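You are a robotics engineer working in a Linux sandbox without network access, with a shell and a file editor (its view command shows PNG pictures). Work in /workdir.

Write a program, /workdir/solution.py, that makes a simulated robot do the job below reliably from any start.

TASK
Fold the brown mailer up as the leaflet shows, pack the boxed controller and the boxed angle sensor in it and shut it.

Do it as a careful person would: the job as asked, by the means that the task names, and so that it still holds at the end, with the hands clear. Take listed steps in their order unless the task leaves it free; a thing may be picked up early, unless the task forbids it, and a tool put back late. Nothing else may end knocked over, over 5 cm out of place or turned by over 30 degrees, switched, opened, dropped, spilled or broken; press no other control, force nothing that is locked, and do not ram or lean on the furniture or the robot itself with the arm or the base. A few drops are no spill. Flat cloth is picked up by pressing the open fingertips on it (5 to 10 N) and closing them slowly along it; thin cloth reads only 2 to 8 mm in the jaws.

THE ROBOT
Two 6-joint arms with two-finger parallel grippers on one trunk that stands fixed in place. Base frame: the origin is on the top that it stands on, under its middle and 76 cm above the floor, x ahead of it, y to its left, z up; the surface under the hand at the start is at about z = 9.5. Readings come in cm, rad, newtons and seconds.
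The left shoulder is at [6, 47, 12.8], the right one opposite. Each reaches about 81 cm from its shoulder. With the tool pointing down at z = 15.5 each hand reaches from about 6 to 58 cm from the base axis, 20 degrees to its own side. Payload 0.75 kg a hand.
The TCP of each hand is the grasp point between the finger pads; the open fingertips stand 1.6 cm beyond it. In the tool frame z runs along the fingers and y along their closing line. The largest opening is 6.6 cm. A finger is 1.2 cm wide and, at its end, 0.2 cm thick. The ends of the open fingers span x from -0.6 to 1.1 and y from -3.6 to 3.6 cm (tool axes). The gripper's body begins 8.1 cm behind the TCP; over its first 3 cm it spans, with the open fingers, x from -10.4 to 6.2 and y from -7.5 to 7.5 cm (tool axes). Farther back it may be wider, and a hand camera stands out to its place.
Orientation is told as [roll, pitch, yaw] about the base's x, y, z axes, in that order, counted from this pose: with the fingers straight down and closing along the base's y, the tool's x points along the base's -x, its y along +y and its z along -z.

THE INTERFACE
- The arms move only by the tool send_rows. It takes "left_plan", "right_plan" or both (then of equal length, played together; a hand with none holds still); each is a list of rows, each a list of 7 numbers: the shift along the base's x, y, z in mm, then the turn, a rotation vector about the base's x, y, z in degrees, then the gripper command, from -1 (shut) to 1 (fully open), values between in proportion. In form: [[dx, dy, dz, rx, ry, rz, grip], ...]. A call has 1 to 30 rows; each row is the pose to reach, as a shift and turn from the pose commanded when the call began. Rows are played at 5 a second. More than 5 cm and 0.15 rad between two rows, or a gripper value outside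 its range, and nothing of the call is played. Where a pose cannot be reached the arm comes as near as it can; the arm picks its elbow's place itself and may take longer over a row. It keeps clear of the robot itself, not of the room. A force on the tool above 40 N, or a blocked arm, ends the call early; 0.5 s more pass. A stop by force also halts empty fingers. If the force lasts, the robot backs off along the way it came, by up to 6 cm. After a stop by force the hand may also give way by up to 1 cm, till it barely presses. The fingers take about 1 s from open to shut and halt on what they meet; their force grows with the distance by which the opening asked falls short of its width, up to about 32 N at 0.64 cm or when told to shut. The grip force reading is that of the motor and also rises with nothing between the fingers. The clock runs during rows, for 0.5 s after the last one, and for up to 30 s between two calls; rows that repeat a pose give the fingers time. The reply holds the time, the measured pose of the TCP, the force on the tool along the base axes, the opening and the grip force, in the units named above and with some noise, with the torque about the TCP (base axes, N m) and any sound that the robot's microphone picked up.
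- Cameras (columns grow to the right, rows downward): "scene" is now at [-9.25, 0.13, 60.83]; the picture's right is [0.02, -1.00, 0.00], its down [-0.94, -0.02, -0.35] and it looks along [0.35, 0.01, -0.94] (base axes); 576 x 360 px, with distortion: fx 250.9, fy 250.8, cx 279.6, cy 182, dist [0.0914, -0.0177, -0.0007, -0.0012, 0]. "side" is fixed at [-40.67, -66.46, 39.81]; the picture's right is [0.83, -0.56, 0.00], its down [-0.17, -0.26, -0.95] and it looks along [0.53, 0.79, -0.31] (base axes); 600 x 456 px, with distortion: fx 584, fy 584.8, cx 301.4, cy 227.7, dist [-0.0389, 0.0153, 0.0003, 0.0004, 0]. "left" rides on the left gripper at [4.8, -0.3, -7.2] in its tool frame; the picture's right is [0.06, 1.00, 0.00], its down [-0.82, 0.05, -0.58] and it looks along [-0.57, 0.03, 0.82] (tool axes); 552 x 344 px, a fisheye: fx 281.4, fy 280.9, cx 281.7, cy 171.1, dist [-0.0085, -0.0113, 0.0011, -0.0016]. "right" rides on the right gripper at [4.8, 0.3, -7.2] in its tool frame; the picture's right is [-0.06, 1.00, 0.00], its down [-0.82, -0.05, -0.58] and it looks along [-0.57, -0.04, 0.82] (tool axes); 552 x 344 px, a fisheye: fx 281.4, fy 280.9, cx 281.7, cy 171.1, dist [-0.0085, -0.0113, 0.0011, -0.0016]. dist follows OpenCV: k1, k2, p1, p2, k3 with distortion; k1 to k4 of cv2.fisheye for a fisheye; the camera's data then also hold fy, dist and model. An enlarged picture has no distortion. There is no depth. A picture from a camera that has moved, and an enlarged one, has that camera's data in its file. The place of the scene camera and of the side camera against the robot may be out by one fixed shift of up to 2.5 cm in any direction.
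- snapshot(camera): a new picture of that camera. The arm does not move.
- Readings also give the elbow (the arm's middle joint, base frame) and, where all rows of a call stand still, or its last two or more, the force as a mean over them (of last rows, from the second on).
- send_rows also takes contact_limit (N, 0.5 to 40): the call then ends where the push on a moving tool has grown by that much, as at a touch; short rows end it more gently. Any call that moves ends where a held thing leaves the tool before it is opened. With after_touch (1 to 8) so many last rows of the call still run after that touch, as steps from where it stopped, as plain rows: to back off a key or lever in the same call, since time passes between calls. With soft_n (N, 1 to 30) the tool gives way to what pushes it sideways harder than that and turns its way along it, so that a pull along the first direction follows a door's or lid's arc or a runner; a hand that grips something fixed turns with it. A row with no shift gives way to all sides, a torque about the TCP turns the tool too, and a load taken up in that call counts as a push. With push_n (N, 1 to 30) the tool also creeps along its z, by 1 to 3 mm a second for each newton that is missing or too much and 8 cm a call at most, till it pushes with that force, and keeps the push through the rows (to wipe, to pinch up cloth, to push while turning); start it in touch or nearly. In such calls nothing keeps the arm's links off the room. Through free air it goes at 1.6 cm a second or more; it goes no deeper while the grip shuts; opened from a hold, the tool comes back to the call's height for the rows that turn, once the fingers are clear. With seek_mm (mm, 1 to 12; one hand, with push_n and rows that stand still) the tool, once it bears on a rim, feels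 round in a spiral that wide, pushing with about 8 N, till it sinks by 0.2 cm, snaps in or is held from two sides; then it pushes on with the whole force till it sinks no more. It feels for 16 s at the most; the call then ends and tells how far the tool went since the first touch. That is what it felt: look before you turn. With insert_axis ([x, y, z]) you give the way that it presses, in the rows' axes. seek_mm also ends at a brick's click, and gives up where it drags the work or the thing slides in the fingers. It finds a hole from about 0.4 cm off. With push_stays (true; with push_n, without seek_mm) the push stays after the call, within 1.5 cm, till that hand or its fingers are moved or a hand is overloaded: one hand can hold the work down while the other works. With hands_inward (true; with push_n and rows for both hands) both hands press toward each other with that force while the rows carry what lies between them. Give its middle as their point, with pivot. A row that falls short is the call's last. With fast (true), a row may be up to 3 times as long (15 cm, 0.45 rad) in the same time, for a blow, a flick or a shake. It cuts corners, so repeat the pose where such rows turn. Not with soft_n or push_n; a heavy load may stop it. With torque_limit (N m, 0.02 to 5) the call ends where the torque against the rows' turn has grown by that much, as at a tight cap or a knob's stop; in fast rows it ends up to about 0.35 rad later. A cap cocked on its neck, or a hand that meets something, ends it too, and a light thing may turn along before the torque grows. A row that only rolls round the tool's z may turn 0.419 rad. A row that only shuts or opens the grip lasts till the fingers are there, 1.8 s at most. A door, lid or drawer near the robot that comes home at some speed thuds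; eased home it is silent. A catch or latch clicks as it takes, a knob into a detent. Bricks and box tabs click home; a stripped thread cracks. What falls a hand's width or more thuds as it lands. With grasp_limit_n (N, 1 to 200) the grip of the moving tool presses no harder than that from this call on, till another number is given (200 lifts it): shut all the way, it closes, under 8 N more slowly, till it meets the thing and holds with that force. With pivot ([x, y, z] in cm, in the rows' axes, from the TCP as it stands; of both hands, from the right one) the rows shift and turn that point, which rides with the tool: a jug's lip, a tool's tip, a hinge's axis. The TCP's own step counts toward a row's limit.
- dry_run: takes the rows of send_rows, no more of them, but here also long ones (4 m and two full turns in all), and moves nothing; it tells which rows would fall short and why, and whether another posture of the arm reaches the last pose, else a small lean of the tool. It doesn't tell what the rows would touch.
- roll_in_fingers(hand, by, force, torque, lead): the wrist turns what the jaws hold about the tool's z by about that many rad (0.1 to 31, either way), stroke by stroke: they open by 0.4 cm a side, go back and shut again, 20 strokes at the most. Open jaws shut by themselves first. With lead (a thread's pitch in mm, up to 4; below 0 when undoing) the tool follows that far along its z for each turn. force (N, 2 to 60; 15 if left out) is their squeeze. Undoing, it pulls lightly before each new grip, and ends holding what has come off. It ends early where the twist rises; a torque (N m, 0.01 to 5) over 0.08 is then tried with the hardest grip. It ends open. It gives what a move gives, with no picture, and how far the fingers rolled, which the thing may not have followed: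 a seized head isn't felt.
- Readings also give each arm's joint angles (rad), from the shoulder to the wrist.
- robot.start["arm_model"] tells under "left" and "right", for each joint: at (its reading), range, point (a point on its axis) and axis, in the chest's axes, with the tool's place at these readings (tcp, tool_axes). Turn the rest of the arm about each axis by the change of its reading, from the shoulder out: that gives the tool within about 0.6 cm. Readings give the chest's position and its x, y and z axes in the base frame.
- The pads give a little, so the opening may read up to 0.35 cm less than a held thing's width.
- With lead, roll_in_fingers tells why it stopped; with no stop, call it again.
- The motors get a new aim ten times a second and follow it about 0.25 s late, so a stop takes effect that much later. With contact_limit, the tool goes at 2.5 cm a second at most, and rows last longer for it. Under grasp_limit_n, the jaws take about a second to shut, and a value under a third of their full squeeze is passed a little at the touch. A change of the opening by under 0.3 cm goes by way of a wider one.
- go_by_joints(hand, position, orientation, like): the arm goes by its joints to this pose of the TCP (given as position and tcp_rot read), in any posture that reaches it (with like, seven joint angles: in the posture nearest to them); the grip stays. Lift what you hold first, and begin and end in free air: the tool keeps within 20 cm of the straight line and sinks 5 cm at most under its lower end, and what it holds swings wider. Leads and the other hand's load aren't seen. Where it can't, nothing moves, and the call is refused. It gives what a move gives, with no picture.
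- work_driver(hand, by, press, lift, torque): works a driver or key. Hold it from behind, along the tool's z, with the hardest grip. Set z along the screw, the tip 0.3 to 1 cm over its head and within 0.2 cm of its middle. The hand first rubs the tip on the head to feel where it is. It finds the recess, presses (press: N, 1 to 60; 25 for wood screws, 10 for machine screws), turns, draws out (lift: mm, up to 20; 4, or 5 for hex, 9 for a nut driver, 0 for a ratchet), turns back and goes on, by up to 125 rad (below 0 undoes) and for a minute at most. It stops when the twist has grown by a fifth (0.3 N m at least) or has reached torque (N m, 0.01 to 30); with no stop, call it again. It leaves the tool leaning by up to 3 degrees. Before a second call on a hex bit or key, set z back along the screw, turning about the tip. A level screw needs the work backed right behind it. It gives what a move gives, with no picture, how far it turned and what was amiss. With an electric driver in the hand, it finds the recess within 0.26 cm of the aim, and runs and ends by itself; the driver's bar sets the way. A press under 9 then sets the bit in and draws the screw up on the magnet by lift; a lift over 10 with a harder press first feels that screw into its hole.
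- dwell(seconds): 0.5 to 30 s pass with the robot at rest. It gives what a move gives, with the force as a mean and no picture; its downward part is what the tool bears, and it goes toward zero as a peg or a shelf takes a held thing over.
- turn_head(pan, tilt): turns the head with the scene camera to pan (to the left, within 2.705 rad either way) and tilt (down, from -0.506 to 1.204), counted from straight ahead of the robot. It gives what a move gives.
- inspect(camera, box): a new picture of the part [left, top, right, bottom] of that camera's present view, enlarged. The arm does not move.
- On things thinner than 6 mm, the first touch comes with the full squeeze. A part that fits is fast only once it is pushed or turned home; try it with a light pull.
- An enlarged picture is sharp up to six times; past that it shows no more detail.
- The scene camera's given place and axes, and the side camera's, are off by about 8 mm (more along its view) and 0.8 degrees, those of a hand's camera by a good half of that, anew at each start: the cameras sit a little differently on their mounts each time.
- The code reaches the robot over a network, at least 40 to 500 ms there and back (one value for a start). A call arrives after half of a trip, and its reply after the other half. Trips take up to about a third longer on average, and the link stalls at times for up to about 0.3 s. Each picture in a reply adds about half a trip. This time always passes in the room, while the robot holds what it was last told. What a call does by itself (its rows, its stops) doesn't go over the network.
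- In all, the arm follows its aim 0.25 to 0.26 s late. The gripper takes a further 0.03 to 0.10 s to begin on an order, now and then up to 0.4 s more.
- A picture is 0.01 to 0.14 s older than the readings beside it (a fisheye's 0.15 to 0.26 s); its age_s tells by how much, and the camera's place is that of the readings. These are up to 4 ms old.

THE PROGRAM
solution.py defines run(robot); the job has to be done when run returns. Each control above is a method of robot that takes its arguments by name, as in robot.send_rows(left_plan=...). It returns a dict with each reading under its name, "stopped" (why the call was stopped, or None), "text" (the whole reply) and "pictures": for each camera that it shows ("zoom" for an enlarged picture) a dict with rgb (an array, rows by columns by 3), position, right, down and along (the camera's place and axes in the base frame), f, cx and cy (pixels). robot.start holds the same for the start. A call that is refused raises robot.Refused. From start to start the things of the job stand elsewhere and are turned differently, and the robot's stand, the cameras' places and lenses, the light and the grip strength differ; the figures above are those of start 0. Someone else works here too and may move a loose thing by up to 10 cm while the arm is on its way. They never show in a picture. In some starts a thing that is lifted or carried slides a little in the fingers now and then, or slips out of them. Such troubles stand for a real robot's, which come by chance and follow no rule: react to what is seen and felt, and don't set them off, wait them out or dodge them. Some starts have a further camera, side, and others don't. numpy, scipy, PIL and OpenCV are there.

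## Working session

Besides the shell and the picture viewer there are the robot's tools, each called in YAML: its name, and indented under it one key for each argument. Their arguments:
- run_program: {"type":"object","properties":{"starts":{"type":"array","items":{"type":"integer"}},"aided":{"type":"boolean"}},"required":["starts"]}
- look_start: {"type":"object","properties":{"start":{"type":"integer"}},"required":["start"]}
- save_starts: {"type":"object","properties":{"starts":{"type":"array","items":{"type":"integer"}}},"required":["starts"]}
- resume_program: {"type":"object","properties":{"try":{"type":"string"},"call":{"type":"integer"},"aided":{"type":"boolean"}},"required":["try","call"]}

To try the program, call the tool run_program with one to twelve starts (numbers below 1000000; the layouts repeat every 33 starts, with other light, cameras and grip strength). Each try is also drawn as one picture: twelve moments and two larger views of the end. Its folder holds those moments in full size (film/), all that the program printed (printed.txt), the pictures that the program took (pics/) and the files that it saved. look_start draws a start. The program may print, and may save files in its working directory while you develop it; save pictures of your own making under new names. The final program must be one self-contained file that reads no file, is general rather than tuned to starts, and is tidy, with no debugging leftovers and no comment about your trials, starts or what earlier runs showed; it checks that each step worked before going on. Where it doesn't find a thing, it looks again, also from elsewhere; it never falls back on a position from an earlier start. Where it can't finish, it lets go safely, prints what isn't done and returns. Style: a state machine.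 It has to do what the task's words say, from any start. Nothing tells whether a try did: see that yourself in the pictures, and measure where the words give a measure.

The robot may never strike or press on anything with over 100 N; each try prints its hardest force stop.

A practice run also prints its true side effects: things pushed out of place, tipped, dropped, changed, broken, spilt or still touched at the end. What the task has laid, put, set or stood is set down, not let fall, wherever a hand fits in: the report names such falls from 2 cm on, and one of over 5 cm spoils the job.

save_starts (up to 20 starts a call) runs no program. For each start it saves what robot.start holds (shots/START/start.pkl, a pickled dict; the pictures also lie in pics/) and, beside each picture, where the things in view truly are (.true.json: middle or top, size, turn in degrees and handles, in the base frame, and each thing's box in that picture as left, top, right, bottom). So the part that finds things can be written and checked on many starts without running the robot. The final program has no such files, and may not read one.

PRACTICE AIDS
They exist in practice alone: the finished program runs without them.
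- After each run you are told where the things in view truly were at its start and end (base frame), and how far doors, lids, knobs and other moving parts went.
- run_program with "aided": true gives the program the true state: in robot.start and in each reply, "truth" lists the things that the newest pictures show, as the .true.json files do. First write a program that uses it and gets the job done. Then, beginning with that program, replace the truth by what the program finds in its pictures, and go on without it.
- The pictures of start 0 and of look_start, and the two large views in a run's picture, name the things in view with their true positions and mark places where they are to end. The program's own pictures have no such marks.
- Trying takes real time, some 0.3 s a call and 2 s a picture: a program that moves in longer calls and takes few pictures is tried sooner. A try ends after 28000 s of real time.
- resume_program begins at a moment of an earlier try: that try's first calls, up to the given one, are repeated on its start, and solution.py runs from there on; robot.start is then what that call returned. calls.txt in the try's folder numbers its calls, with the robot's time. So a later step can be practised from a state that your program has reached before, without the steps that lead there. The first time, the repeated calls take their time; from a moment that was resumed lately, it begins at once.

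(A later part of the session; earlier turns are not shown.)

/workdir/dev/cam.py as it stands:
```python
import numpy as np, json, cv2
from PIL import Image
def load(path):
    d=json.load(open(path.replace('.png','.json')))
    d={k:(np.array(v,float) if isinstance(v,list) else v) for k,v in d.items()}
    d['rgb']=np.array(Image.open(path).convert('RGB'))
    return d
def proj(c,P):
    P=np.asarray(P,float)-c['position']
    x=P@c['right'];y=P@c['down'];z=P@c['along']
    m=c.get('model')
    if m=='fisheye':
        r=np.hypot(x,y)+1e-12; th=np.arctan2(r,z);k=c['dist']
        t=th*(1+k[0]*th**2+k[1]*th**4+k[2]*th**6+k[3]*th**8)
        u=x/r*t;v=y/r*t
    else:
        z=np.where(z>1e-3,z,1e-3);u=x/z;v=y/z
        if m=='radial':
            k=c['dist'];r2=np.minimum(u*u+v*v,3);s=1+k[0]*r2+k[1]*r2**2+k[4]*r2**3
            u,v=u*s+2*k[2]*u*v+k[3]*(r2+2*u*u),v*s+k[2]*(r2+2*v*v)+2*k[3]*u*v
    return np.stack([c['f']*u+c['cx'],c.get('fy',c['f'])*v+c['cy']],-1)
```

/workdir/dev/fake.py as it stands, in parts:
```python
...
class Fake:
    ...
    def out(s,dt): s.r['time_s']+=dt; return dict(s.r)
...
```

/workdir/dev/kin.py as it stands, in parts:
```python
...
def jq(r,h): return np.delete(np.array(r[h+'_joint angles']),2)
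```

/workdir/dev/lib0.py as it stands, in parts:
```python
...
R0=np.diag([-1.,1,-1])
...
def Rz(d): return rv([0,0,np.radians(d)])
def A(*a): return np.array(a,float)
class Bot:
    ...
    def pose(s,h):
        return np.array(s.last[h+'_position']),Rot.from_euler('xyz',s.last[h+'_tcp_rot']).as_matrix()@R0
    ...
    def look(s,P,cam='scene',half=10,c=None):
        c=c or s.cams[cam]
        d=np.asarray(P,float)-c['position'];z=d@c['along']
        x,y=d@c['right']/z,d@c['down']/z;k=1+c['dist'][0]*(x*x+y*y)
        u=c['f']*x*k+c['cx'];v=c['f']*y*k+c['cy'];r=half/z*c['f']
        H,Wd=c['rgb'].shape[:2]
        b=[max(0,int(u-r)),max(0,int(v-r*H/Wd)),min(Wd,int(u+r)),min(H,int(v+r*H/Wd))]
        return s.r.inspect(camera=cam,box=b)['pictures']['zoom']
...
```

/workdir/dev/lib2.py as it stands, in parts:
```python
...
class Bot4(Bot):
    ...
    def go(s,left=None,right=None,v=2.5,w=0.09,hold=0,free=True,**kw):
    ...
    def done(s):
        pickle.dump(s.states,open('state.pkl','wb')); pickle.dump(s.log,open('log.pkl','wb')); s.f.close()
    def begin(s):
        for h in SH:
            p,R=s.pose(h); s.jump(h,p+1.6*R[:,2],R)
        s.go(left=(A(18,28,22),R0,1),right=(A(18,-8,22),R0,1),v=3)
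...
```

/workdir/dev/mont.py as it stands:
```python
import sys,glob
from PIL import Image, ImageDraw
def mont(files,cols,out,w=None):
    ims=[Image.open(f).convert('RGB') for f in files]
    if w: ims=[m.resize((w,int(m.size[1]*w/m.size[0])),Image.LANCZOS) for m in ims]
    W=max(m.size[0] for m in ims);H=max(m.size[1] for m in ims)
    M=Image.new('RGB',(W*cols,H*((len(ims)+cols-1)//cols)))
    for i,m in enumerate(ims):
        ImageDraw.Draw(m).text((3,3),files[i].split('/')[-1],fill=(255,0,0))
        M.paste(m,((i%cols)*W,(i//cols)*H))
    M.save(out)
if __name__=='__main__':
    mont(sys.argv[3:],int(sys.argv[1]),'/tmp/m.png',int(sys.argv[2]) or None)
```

```bash
cd /workdir; for f in runs/022_*/log.txt; do echo $f; cut -c1-200 $f; done
```

```text
runs/022_start18/log.txt
8 STOP stopped in row 11 (right hand): the force on the tool passed its limit at 46 N (the readings are from after the stop) (hand on the other arm); the commanded pose is now the measured one
10 STOP stopped in row 5 (right hand): the force on the tool passed its limit at 44 N (the readings are from after the stop) (hand on the other arm); the commanded pose is now the measured one
33 touch r tip [17.51  9.42 10.01] err [-0.17 -0.03  1.44] F [0.3, 1.2, 1.8] w 0.0
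56 touch l tip [ 8.31 19.83  8.56] err [-0.01 -0.23  0.69] F [0.0, -0.6, 1.9] w 6.61
58 STOP stopped in row 10 (left hand): the arm was blocked (hand on the other arm); the commanded pose is now the measured one
58 pushed [ 0.74 -6.56  8.03] [-0.24  0.74  0.2 ]
58 pushed TRUTH {'M': ([10.4, 21.0, 0.1], -68.0, 0)}
63 up5 [  3.11 -10.04   8.73] [-4.11  2.63 -1.  ]
63 up5 TRUTH {'M': ([10.4, 21.0, 0.1], -68.0, 0)}
65 up14 [ 3.2  -9.81  9.52] [ 0.   0.  -3.7]
65 up14 TRUTH {'M': ([10.4, 21.0, 0.1], -68.0, 0)}
67 up25 [ 3.13 -9.45 10.51] [-0.28 -0.43 -2.9 ]
67 up25 TRUTH {'M': ([10.4, 21.0, 0.1], -68.0, 0)}
70 rel [  3.03 -12.93  11.01] [-2.85  2.55 -1.6 ]
70 rel TRUTH {'M': ([10.4, 21.0, 0.1], -68.0, 0)}
72 TEXT ["left hand out of reach, approached as far as the arm can: row 3 (row 3: the arm would meet the robot's body; short by 0.3 cm and 0.035 rad)"]
72 STOP None
73 TEXT ["left hand out of reach, approached as far as the arm can: row 1 (row 1: the arm would meet the robot's body; short by 4.8 cm and 0.14 rad)"]
73 STOP None
73 at45 [  3.08 -11.24  11.74] [-2.42  2.81 -1.4 ]
73 at45 TRUTH {'M': ([10.4, 21.0, 0.1], -68.0, 0)}
runs/022_start21/log.txt
10 TEXT ["left hand out of reach, approached as far as the arm can: row 1 (row 1: the arm would meet the robot's body; short by 0.8 cm and 0.017 rad)"]
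10 STOP None
29 touch r tip [16.27 10.11  1.63] err [ 0.11  0.1  -1.7 ] F [1.7, 1.6, 1.7] w 0.05
30 TEXT ["left hand out of reach, approached as far as the arm can: row 1 (row 1: the arm would meet the robot's body; short by 1.0 cm and 0.052 rad)"]
30 STOP None
31 TEXT ["left hand out of reach, approached as far as the arm can: row 1 (row 1: the arm would meet the robot's body; short by 1.1 cm and 0.052 rad)"]
31 STOP None
32 TEXT ["left hand out of reach, approached as far as the arm can: row 1 (row 1: the arm would meet the robot's body; short by 0.9 cm and 0.052 rad)"]
32 STOP None
32 TEXT ["left hand out of reach, approached as far as the arm can: row 1 (row 1: the arm would meet the robot's body; short by 1.0 cm and 0.052 rad)"]
32 STOP None
33 TEXT ["left hand out of reach, approached as far as the arm can: row 1 (row 1: the arm would meet the robot's body; short by 0.9 cm and 0.052 rad)"]
33 STOP None
34 TEXT ["left hand out of reach, approached as far as the arm can: row 1 (row 1: the arm would meet the robot's body; short by 0.8 cm and 0.052 rad)"]
34 STOP None
35 TEXT ["left hand out of reach, approached as far as the arm can: row 1 (row 1: the arm would meet the robot's body; short by 1.0 cm and 0.052 rad)"]
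35 STOP None
35 TEXT ["left hand out of reach, approached as far as the arm can: row 1 (row 1: the arm would meet the robot's body; short by 1.0 cm and 0.052 rad)"]
35 STOP None
36 TEXT ["left hand out of reach, approached as far as the arm can: row 1 (row 1: the arm would meet the robot's body; short by 1.0 cm and 0.052 rad)"]
36 STOP None
37 TEXT ["left hand out of reach, approached as far as the arm can: row 1 (row 1: the arm would meet the robot's body; short by 1.0 cm and 0.052 rad)"]
37 STOP None
38 TEXT ["left hand out of reach, approached as far as the arm can: row 1 (row 1: the arm would meet the robot's body; short by 0.9 cm and 0.052 rad)"]
38 STOP None
38 TEXT ["left hand out of reach, approached as far as the arm can: row 1 (row 1: the arm would meet the robot's body; short by 0.9 cm and 0.052 rad)"]
38 STOP None
39 TEXT ["left hand out of reach, approached as far as the arm can: row 1 (row 1: the arm would meet the robot's body; short by 1.0 cm and 0.052 rad)"]
39 STOP None
40 TEXT ["left hand out of reach, approached as far as the arm can: row 1 (row 1: the arm would meet the robot's body; short by 1.1 cm and 0.052 rad)"]
40 STOP None
41 TEXT ["left hand out of reach, approached as far as the arm can: row 1 (row 1: the arm would meet the robot's body; short by 1.0 cm and 0.052 rad)"]
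41 STOP None
42 TEXT ["left hand out of reach, approached as far as the arm can: row 1 (row 1: the arm would meet the robot's body; short by 1.0 cm and 0.052 rad)"]
42 STOP None
42 TEXT ["left hand out of reach, approached as far as the arm can: row 1 (row 1: the arm would meet the robot's body; short by 0.8 cm and 0.052 rad)"]
42 STOP None
43 TEXT ["left hand out of reach, approached as far as the arm can: row 1 (row 1: the arm would meet the robot's body; short by 1.0 cm and 0.052 rad)"]
43 STOP None
44 TEXT ["left hand out of reach, approached as far as the arm can: row 1 (row 1: the arm would meet the robot's body; short by 1.1 cm and 0.052 rad)"]
44 STOP None
45 TEXT ["left hand out of reach, approached as far as the arm can: row 1 (row 1: the arm would meet the robot's body; short by 0.8 cm and 0.052 rad)"]
45 STOP None
46 TEXT ["left hand out of reach, approached as far as the arm can: row 1 (row 1: the arm would meet the robot's body; short by 1.0 cm and 0.052 rad)"]
46 STOP None
46 TEXT ["left hand out of reach, approached as far as the arm can: row 1 (row 1: the arm would meet the robot's body; short by 0.9 cm and 0.052 rad)"]
46 STOP None
47 TEXT ["left hand out of reach, approached as far as the arm can: row 1 (row 1: the arm would meet the robot's body; short by 0.9 cm and 0.052 rad)"]
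47 STOP None
48 TEXT ["left hand out of reach, approached as far as the arm can: row 1 (row 1: the arm would meet the robot's body; short by 0.9 cm and 0.052 rad)"]
48 STOP None
49 TEXT ["left hand out of reach, approached as far as the arm can: row 1 (row 1: the arm would meet the robot's body; short by 0.9 cm and 0.052 rad)"]
49 STOP None
49 touch l tip [3.58 9.58 6.56] err [0.01 0.01 0.03] F [0.8, 1.1, 0.9] w 6.62
52 pushed [ 4.19 -9.67  5.95] [ 4.58 -1.39  0.3 ]
52 pushed TRUTH {'M': ([12.3, 13.7, 0.1], -84.0, 0)}
53 up5 [ 4.29 -9.62  6.52] [-0.29  0.13 -2.8 ]
53 up5 TRUTH {'M': ([12.3, 13.7, 0.1], -84.0, 0)}
55 up14 [ 4.3  -9.47  7.48] [ 0.79 -0.18 -2.7 ]
55 up14 TRUTH {'M': ([12.3, 13.7, 0.1], -84.0, 0)}
56 up25 [ 4.32 -9.03  8.57] [ 0.42  0.16 -2.8 ]
56 up25 TRUTH {'M': ([12.3, 13.7, 0.1], -84.0, 0)}
59 rel [  4.25 -13.22   9.04] [-3.39  2.17 -0.2 ]
59 rel TRUTH {'M': ([12.3, 13.7, 0.1], -84.0, 0)}
60 TEXT ["left hand out of reach, approached as far as the arm can: row 1 (row 1: the arm would meet the robot's body; short by 0.6 cm and 0.087 rad)"]
60 STOP None
runs/022_start6/log.txt
28 touch r tip [14.16 17.18 -0.17] err [-0.12  0.28  1.28] F [0.4, -3.9, 10.1] w 0.0
34 touch l tip [ 1.48 16.11  1.68] err [-0.16  0.2   0.08] F [-0.1, 3.5, 7.4] w 6.55
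36 pushed [  3.03 -10.58   0.01] [ 2.99 -7.36  0.4 ]
36 pushed TRUTH {'M': ([10.4, 20.8, 0.1], -81.0, 0)}
38 up5 [  2.92 -10.04   0.41] [-0.83  0.54 -2.1 ]
38 up5 TRUTH {'M': ([10.4, 20.8, 0.1], -81.0, 0)}
40 up14 [ 2.97 -9.8   1.49] [-0.51  0.59 -2.3 ]
40 up14 TRUTH {'M': ([10.4, 20.8, 0.1], -81.0, 0)}
42 up25 [ 3.01 -9.45  2.61] [-0.93  0.55 -2.7 ]
42 up25 TRUTH {'M': ([10.4, 20.8, 0.1], -81.0, 0)}
45 rel [  3.05 -12.91   3.12] [-2.8   2.16 -0.1 ]
45 rel TRUTH {'M': ([10.4, 20.8, 0.1], -81.0, 0)}
50 at45 [ 2.94 -8.22  3.71] [ 2.33 -1.89 -1.4 ]
50 at45 TRUTH {'M': ([10.4, 20.8, 0.1], -81.0, 0)}
52 rel45 [  2.93 -10.89   1.36] [-2.63  1.94  0.9 ]
52 rel45 TRUTH {'M': ([10.4, 20.8, 0.1], -81.0, 0)}
56 at70 [ 2.79 -6.47  4.85] [ 2.94 -1.88 -1.5 ]
56 at70 TRUTH {'M': ([10.4, 20.8, 0.1], -81.0, 0)}
58 rel70 [  3.12 -10.5    2.69] [-2.25  1.77  0.3 ]
58 rel70 TRUTH {'M': ([10.4, 20.8, 0.1], -81.0, 0)}
62 at90 [ 2.9  -4.84  5.16] [ 3.06 -2.41 -0.9 ]
62 at90 TRUTH {'M': ([10.4, 20.8, 0.1], -81.0, 0)}
64 rel90 [ 3.07 -9.52  4.61] [-1.73  1.89 -0.3 ]
64 rel90 TRUTH {'M': ([10.4, 20.8, 0.1], -81.0, 0)}
80 wait [ 3.2  -9.71  4.72] [ 0.36  0.35 -0.4 ]
80 wait TRUTH {'M': ([10.4, 20.8, 0.1], -81.0, 0)}
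84 at115 [ 2.82 -2.87  4.61] [ 3.12 -2.01 -1.2 ]
84 at115 TRUTH {'M': ([10.4, 20.8, 0.1], -81.0, 0)}
87 rel115 [ 2.96 -7.33  5.94] [-0.15  0.33 -1.6 ]
87 rel115 TRUTH {'M': ([10.4, 20.8, 0.1], -81.0, 0)}
91 at140 [ 2.87 -1.34  3.64] [0.33 0.15 1.5 ]
91 at140 TRUTH {'M': ([10.4, 20.8, 0.1], -81.0, 0)}
93 rel140 [ 3.06 -4.73  6.47] [-0.27  0.85 -3.5 ]
93 rel140 TRUTH {'M': ([10.4, 20.8, 0.1], -81.0, 0)}
```

```bash
cd /workdir; cat > dev/e.py <<'EOF'
def run(robot):
    b=Bot4(robot)
    try: exp(b,robot)
    finally: b.done()
def exp(b,robot):
    b.begin(); b.go(left=(A(25,40,25),R0,1))
    b.cams['side']=robot.start['pictures']['side']; c=b.cams['side']
    P=A(12,-16,16); d=P-c['position']; d[2]=0; d/=np.linalg.norm(d); out=[]
    for k,(ang,g) in enumerate(((0,1),(0,-1),(90,1),(180,1),(45,1))):
        a=np.degrees(np.arctan2(d[1],d[0]))+ang-180
        R=Rz(a)@R0
        if k in(0,): R=Rz(a)@R0
        b.go(right=(P,R,g),hold=4)
        out.append((b.look(P+A(0,0,11),'side',19),b.pose('right'),b.last['right_grip_width'],jq(b.last,'right')))
    pickle.dump(out,open('g.pkl','wb'))
EOF
cat dev/lib0.py dev/kin.py dev/lib2.py dev/e.py > solution.py; python3 dev/fake.py 0
```

```text
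Traceback (most recent call last):
  File "/workdir/dev/fake.py", line 36, in <module>
    r=Fake(int(n)); G['run'](r); print(n,'ok',r.r['time_s'])
                    ~~~~~~~~^^^
  File "<string>", line 231, in run
  File "<string>", line 241, in exp
  File "<string>", line 184, in go
  File "<string>", line 134, in command
ValueError: out of reach right [ 13.78 -13.63  17.78] [ 1.34 -0.05  1.74 -0.    1.45  3.01]
```

```bash
cd /workdir; sed -i 's/((0,1),(0,-1),(90,1),(180,1),(45,1))/((90,1),(180,1),(180,-1),(225,1),(270,1),(360,1))/' dev/e.py; cat dev/lib0.py dev/kin.py dev/lib2.py dev/e.py > solution.py; python3 dev/fake.py 0
```

```text
0 ok 29.60000000000001
```

run_program:
  starts: [0]
  aided: true

```text
start 0: the program ran to its end; ended at 29 s after 16 calls; force stops 0; side effects: none; picture: runs/023_start0/film.png
truly, at the start (base frame, cm): brown mailer middle [3.8, 15.0, 0.1], turned -104.0 degrees; boxed controller middle [14.7, -19.6, 1.4], turned -27.0 degrees; brown mailer inside top [4.2, 14.9, 0.3], turned -104.0 degrees; boxed angle sensor middle [10.7, -27.3, 1.4], turned -27.0 degrees; red crocodile clip middle [40.9, -7.8, 20.3], turned -85.0 degrees; red motor switch middle [28.8, -21.0, 11.8], turned to 12.0 degrees (shut -12.0, open 12.0); black switch box middle [28.8, -21.0, 10.5], turned -90.0 degrees; red battery lead middle [34.3, -5.0, 12.0]; black battery lead middle [40.1, -22.7, 13.5]; lead battery middle [44.3, -8.1, 14.9], turned -85.0 degrees; loose-ended white wire middle [40.4, -27.4, 12.0]; grey usb plug middle [47.6, -19.5, 11.7], turned 75.0 degrees; thin red wire middle [42.2, -27.9, 11.8]; blue controller board middle [46.9, -24.5, 14.4], turned 57.0 degrees; yellow lamp wire middle [49.4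, -21.8, 13.5]; long blue wire middle [43.6, -30.7, 12.2]
truly, at the end (base frame, cm): brown mailer middle [3.8, 15.0, 0.1], turned -104.0 degrees; boxed controller middle [14.7, -19.6, 1.4], turned -27.0 degrees; brown mailer inside top [4.2, 14.9, 0.3], turned -104.0 degrees; boxed angle sensor middle [10.7, -27.3, 1.4], turned -27.0 degrees; red motor switch middle [28.8, -21.0, 11.8], turned to 12.0 degrees (shut -12.0, open 12.0); black switch box middle [28.8, -21.0, 10.5], turned -90.0 degrees; grey spares tray middle [12.8, -23.3, 0.5], turned -27.0 degrees; red battery lead middle [34.3, -5.0, 12.0]; brown mailer right lid wing middle [16.9, 1.9, 0.1], turned to 0.0 degrees (shut 90.0, open 0.0); brown mailer right inner wall middle [-0.6, -2.5, 0.1], turned to -0.0 degrees (shut 90.0, open 0.0); brown mailer right back ear middle [9.0, 3.4, 0.1], turned to 0.0 degrees (shut 90.0, open 0.0); red supply lead middle [30.0, -35.0, 10.1]; black battery lead middle [40.1, -22.7, 13.5]; brown mailer right outer wall middle [1.1, 4.0, 0.1], turned to -0.0 degrees (shut 90.0, open 0.0); red crocodile clip middle [40.9, -7.8, 20.3], turned -85.0 degrees; mailer leaflet middle [48.2, 32.6, 13.3], turned -90.0 degrees
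truly, parts that move: red motor switch turns from -12 (shut) to 12 (open) degrees: 12 at the start, 12 to 12 on the way, 12 at the end; brown mailer left back ear turns from 90 (shut) to 0 (open) degrees: 0 at the start, 0 to 0 on the way, 0 at the end; brown mailer left lid wing turns from 90 (shut) to 0 (open) degrees: 0 at the start, 0 to 0 on the way, 0 at the end; brown mailer right lid wing turns from 90 (shut) to 0 (open) degrees: 0 at the start, 0 to 0 on the way, 0 at the end; brown mailer left wall top turns from 90 (shut) to 0 (open) degrees: -0 at the start, -0 to -0 on the way, -0 at the end; brown mailer left inner wall turns from 90 (shut) to 0 (open) degrees: -0 at the start, -0 to -0 on the way, -0 at the end; brown mailer left outer wall turns from 90 (shut) to 0 (open) degrees: -0 at the start, -0 to -0 on the way, -0 at the end; brown mailer right back ear turns from 90 (shut) to 0 (open) degrees: 0 at the start, 0 to 0 on the way, 0 at the end
```

```bash
cd /workdir; cat runs/023*/log.txt; python3 dev/mont.py 3 660 runs/023_start0/pics/*zoom.png
```

```text
(no output)
```

View /tmp/m.png

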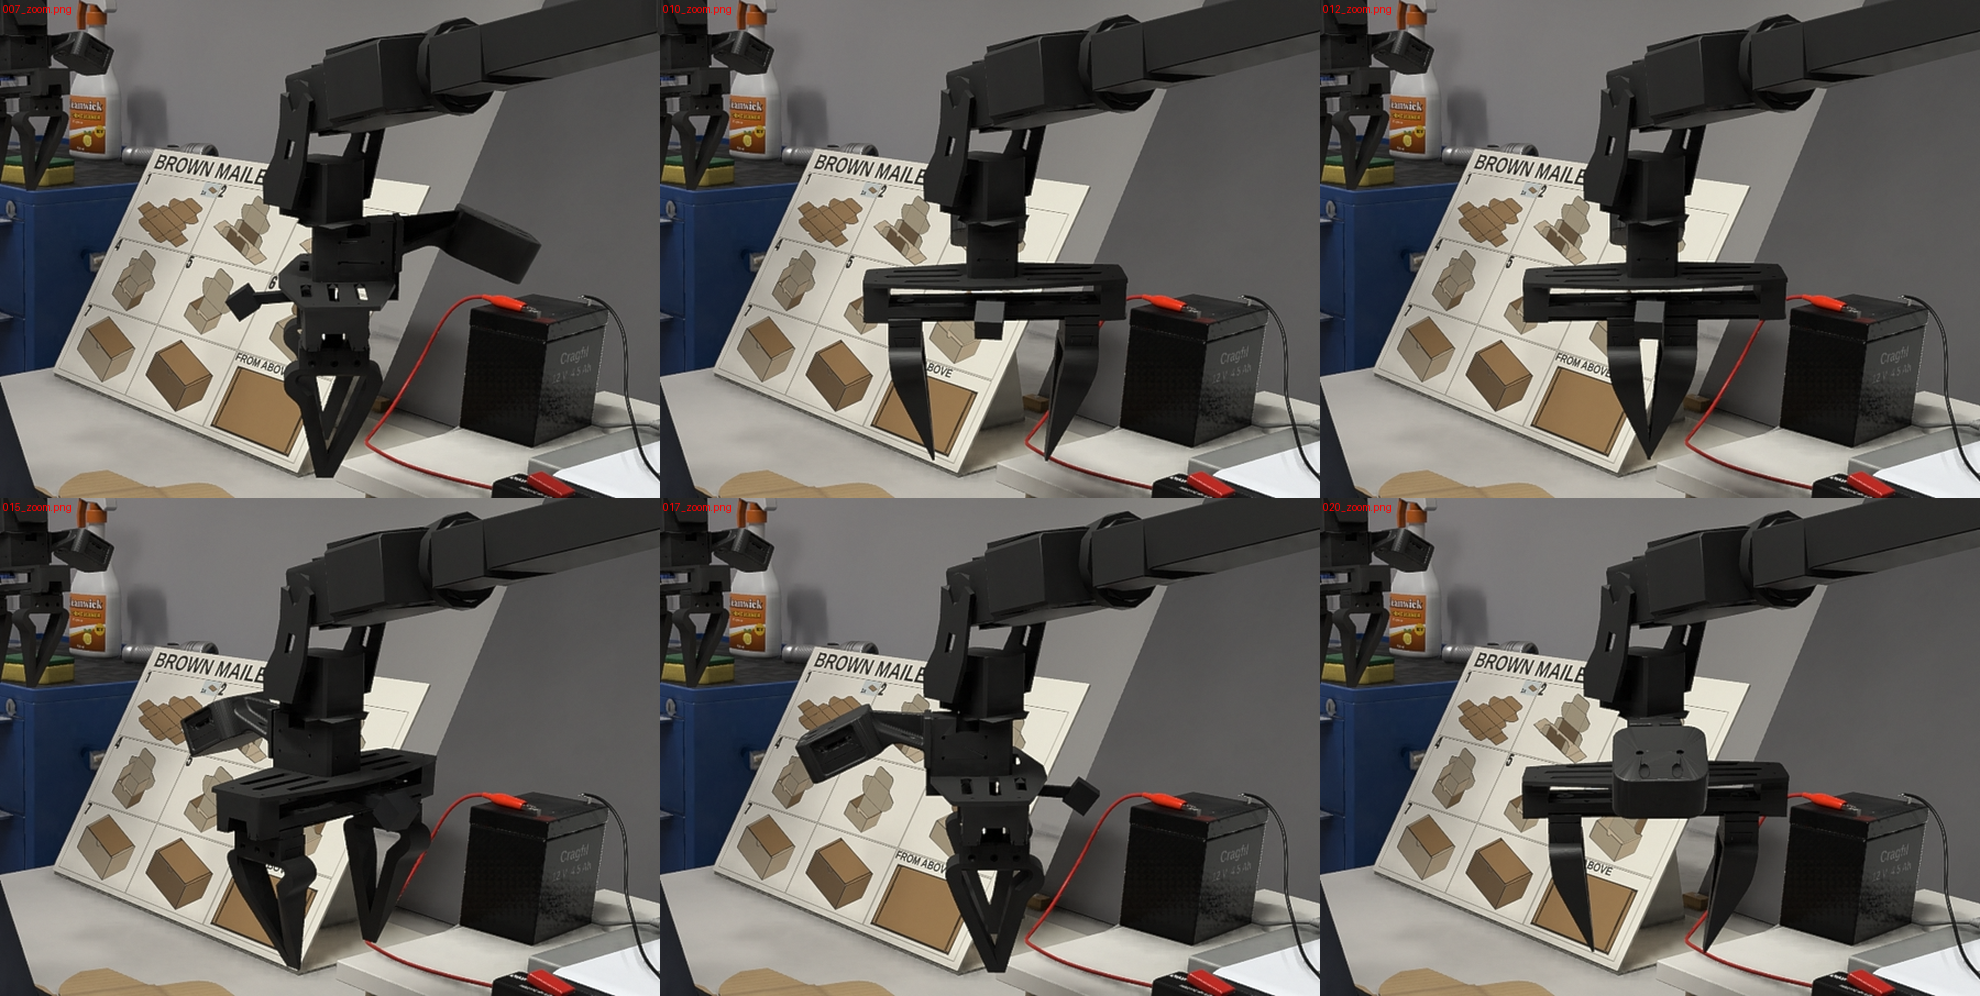

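```bash
cd /workdir; cat > /tmp/t.py <<'EOF'
import sys; sys.path.insert(0,'/workdir/dev')
import pickle,numpy as np,cv2
from cam import proj
out=pickle.load(open('/workdir/runs/023_start0/g.pkl','rb'))
ims=[]
for k,ax in ((0,0),(4,0),(2,1),(1,1)):
    c,(p,R),w,q=out[k]; S=32
    c={a:(np.array(b) if a in('position','right','down','along') else b) for a,b in c.items()}
    a=np.arange(-12*S,12*S)/S; z=np.arange(-24*S,3*S)/S
    Aa,Z=np.meshgrid(a,z); P=p+1.6*R[:,2]+Aa[...,None]*R[:,ax]+Z[...,None]*R[:,2]
    uv=proj(c,P).astype(np.float32); im=cv2.remap(np.ascontiguousarray(c['rgb']),uv[...,0],uv[...,1],cv2.INTER_CUBIC)
    im=(255*(im/255.)**0.6).astype(np.uint8)
    for i in range(-12,12,2):
        cv2.line(im,((i+12)*S,0),((i+12)*S,im.shape[0]),(0,255,0) if i else (255,0,0),1); cv2.putText(im,str(i),((i+12)*S+2,12),0,0.45,(255,0,0))
    for i in range(-24,3,2):
        cv2.line(im,(0,(i+24)*S),(im.shape[1],(i+24)*S),(0,255,0) if i else (255,0,0),1); cv2.putText(im,str(i),(2,(i+24)*S-2),0,0.45,(255,0,0))
    ims.append(im)
cv2.imwrite('/tmp/m.png',np.vstack([np.hstack(ims[:2]),np.hstack(ims[2:])])[...,::-1])
EOF
python3 /tmp/t.py
```

```text
(no output)
```

View /tmp/m.png

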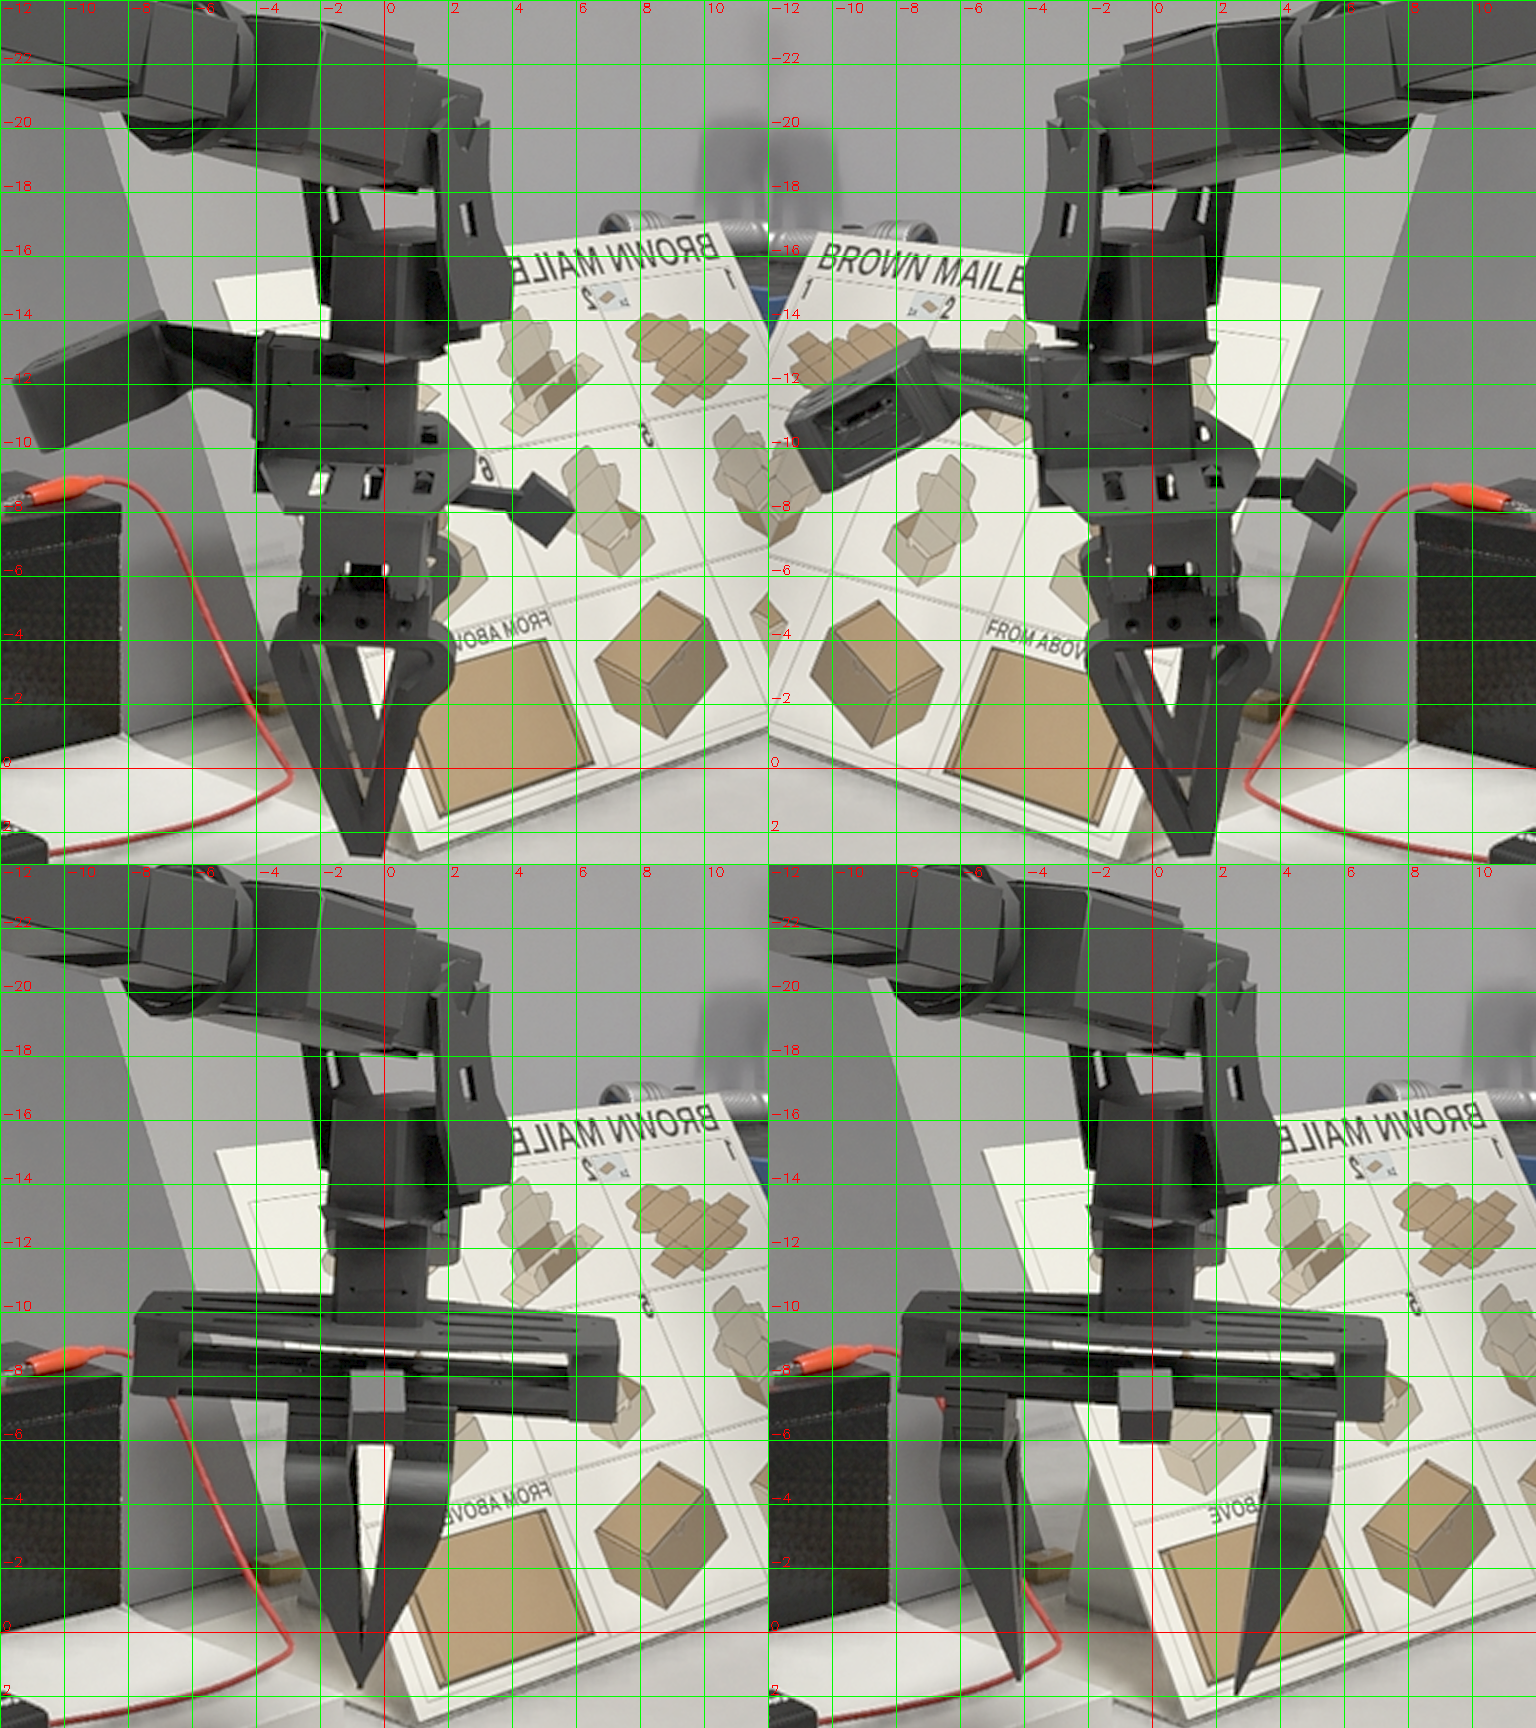

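```bash
cd /tmp; for g in egl osmesa glfw; do MUJOCO_GL=$g timeout 60 python3 -c "
import mujoco,time
m=mujoco.MjModel.from_xml_string('<mujoco><worldbody><light pos=\"0 0 1\"/><geom size=\".1\"/></worldbody></mujoco>');d=mujoco.MjData(m)
mujoco.mj_forward(m,d);r=mujoco.Renderer(m,240,320);t=time.time();r.update_scene(d);a=r.render();print('$g',mujoco.__version__,a.mean(),time.time()-t)" 2>&1 | tail -1; done; nproc
```

```text
AttributeError: 'NoneType' object has no attribute 'eglQueryString'
AttributeError: 'NoneType' object has no attribute 'glGetError'
mujoco.FatalError: an OpenGL platform library has not been loaded into this process, this most likely means that a valid OpenGL context has not been created before mjr_makeContext was called
2
```

```bash
cd /workdir; python3 - <<'EOF'
import pickle,numpy as np,json,glob
T=pickle.load(open('runs/020_start18/cal.pkl','rb'))[2]
for t in T:
    if t['name'].startswith(('brown','boxed')): print(t)
EOF
ls runs/022_start6/pics | head -20
```

```text
{'name': 'brown mailer', 'centre': [10.4, 21.0, 0.1], 'size': [16.4, 9.7, 0.2], 'yaw': -68.0, 'tilt': 0, 'foot_top_z': [0.0, 0.3]}
{'name': 'boxed controller', 'centre': [8.6, -22.5, 1.4], 'size': [7.8, 5.6, 2.0], 'yaw': -96.0, 'tilt': 0, 'foot_top_z': [0.4, 2.4]}
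{'name': 'brown mailer inside', 'top': [10.8, 21.2, 0.3], 'size': [12.2, 7.1], 'yaw': -68.0}
{'name': 'boxed angle sensor', 'centre': [-0.1, -21.6, 1.4], 'size': [6.2, 4.0, 1.9], 'yaw': -96.0, 'tilt': 0, 'foot_top_z': [0.4, 2.3]}
{'name': 'brown mailer right inner wall', 'centre': [17.2, 4.3, 0.1], 'handles': [[18.0, 2.1, 0.1]], 'moves': 'turns', 'axis': [-0.93, -0.37, 0.0], 'pivot': [16.0, 7.1, 0.1], 'now': -0.0, 'shut_open': [90.0, 0.0]}
{'name': 'brown mailer right wall top', 'centre': [15.9, 7.3, 0.1], 'moves': 'turns', 'axis': [-0.93, -0.37, 0.0], 'pivot': [15.8, 7.6, 0.1], 'now': -0.0, 'shut_open': [90.0, 0.0]}
{'name': 'brown mailer right back ear', 'centre': [21.4, 14.7, 0.1], 'handles': [[21.6, 13.1, 0.1]], 'moves': 'turns', 'axis': [-0.93, -0.37, 0.0], 'pivot': [20.8, 16.7, 0.1], 'now': 0.0, 'shut_open': [90.0, 0.0]}
{'name': 'brown mailer right lid wing', 'centre': [28.7, 18.1, 0.1], 'handles': [[30.4, 16.3, 0.1]], 'moves': 'turns', 'axis': [-0.93, -0.37, 0.0], 'pivot': [27.7, 20.2, 0.1], 'now': 0.0, 'shut_open': [90.0, 0.0]}
{'name': 'brown mailer right outer wall', 'centre': [14.6, 10.5, 0.1], 'moves': 'turns', 'axis': [-0.93, -0.37, 0.0], 'pivot': [13.5, 13.4, 0.1], 'now': -0.0, 'shut_open': [90.0, 0.0]}
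000_left.json
000_left.png
000_right.json
000_right.png
000_scene.json
000_scene.png
000_side.json
000_side.png
002_scene.json
002_scene.png
041_zoom.json
041_zoom.png
042_left.json
042_left.png
044_zoom.json
044_zoom.png
045_left.json
045_left.png
047_zoom.json
047_zoom.png
```

```bash
cd /workdir; python3 - <<'EOF'
import numpy as np,json,glob,collections
np.set_printoptions(precision=2,suppress=True)
D=collections.defaultdict(list)
for s in range(33):
    T={}
    for f in glob.glob('shots/%d/pics/*.true.json'%s):
        t=json.load(open(f)); t=t if isinstance(t,list) else t['things']
        for x in t: T[x['name']]=x
    if 'brown mailer' not in T: continue
    m=T['brown mailer']; a=np.radians(m['yaw']); R=np.array([[np.cos(a),-np.sin(a),0],[np.sin(a),np.cos(a),0],[0,0,1]]); o=np.array(m['centre'])*[1,1,0]
    for n,x in T.items():
        if n.startswith('brown mailer ') and 'pivot' in x:
            D[n].append(np.r_[R.T@(x['pivot']-o),R.T@(x['centre']-o),R.T@(x['handles'][0]-o) if 'handles' in x else [0,0,0],R.T@x['axis']])
for n in sorted(D): print(n[13:].ljust(18),len(D[n]),np.mean(D[n],0))
EOF
grep -h "brown mailer" runs/022_start6/pics/04*.json | head -3; cat runs/022_start6/pics/041_zoom.json | head -40
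```

```text
back wall          1 [-0.02  4.84  0.1   0.01  7.98  0.1   0.    0.    0.    0.99 -0.    0.  ]
left lid wing      1 [ -7.21  15.71   0.1   -9.49  15.88   0.1  -11.8   16.77   0.1    0.01
   1.     0.  ]
lid                8 [ 0.02 11.12  0.1   0.04 15.89  0.1   0.    0.    0.    1.   -0.    0.  ]
right back ear     8 [ 7.92  8.06  0.1  10.04  7.83  0.1  11.58  7.44  0.1  -0.   -1.    0.  ]
right front ear    1 [ 7.96 -8.    0.1  10.01 -7.82  0.1  11.6  -7.41  0.1   0.   -1.    0.  ]
right inner wall   4 [15.02 -0.02  0.1  18.07  0.01  0.1  20.36  0.    0.1   0.   -1.    0.  ]
right lid wing     10 [ 7.26 15.75  0.1   9.55 15.85  0.1  11.86 16.74  0.1  -0.   -1.    0.  ]
right outer wall   2 [ 8.2   0.05  0.1  11.32 -0.    0.1   0.    0.    0.   -0.   -1.    0.  ]
right wall top     3 [14.45 -0.06  0.1  14.75 -0.04  0.1   0.    0.    0.   -0.   -1.    0.  ]
tuck flap          9 [ 0.01 20.58  0.1  -0.01 23.39  0.1   0.01 25.39  0.1   1.   -0.    0.  ]
{"position": [-9.45, 2.03, 60.9], "right": [0.2965, -0.955, 0.0], "down": [-0.8906, -0.2764, -0.361], "along": [0.3448, 0.1071, -0.9326], "f": 1481.0, "cx": 587.8, "cy": 80.9, "age_s": 0.03}
```

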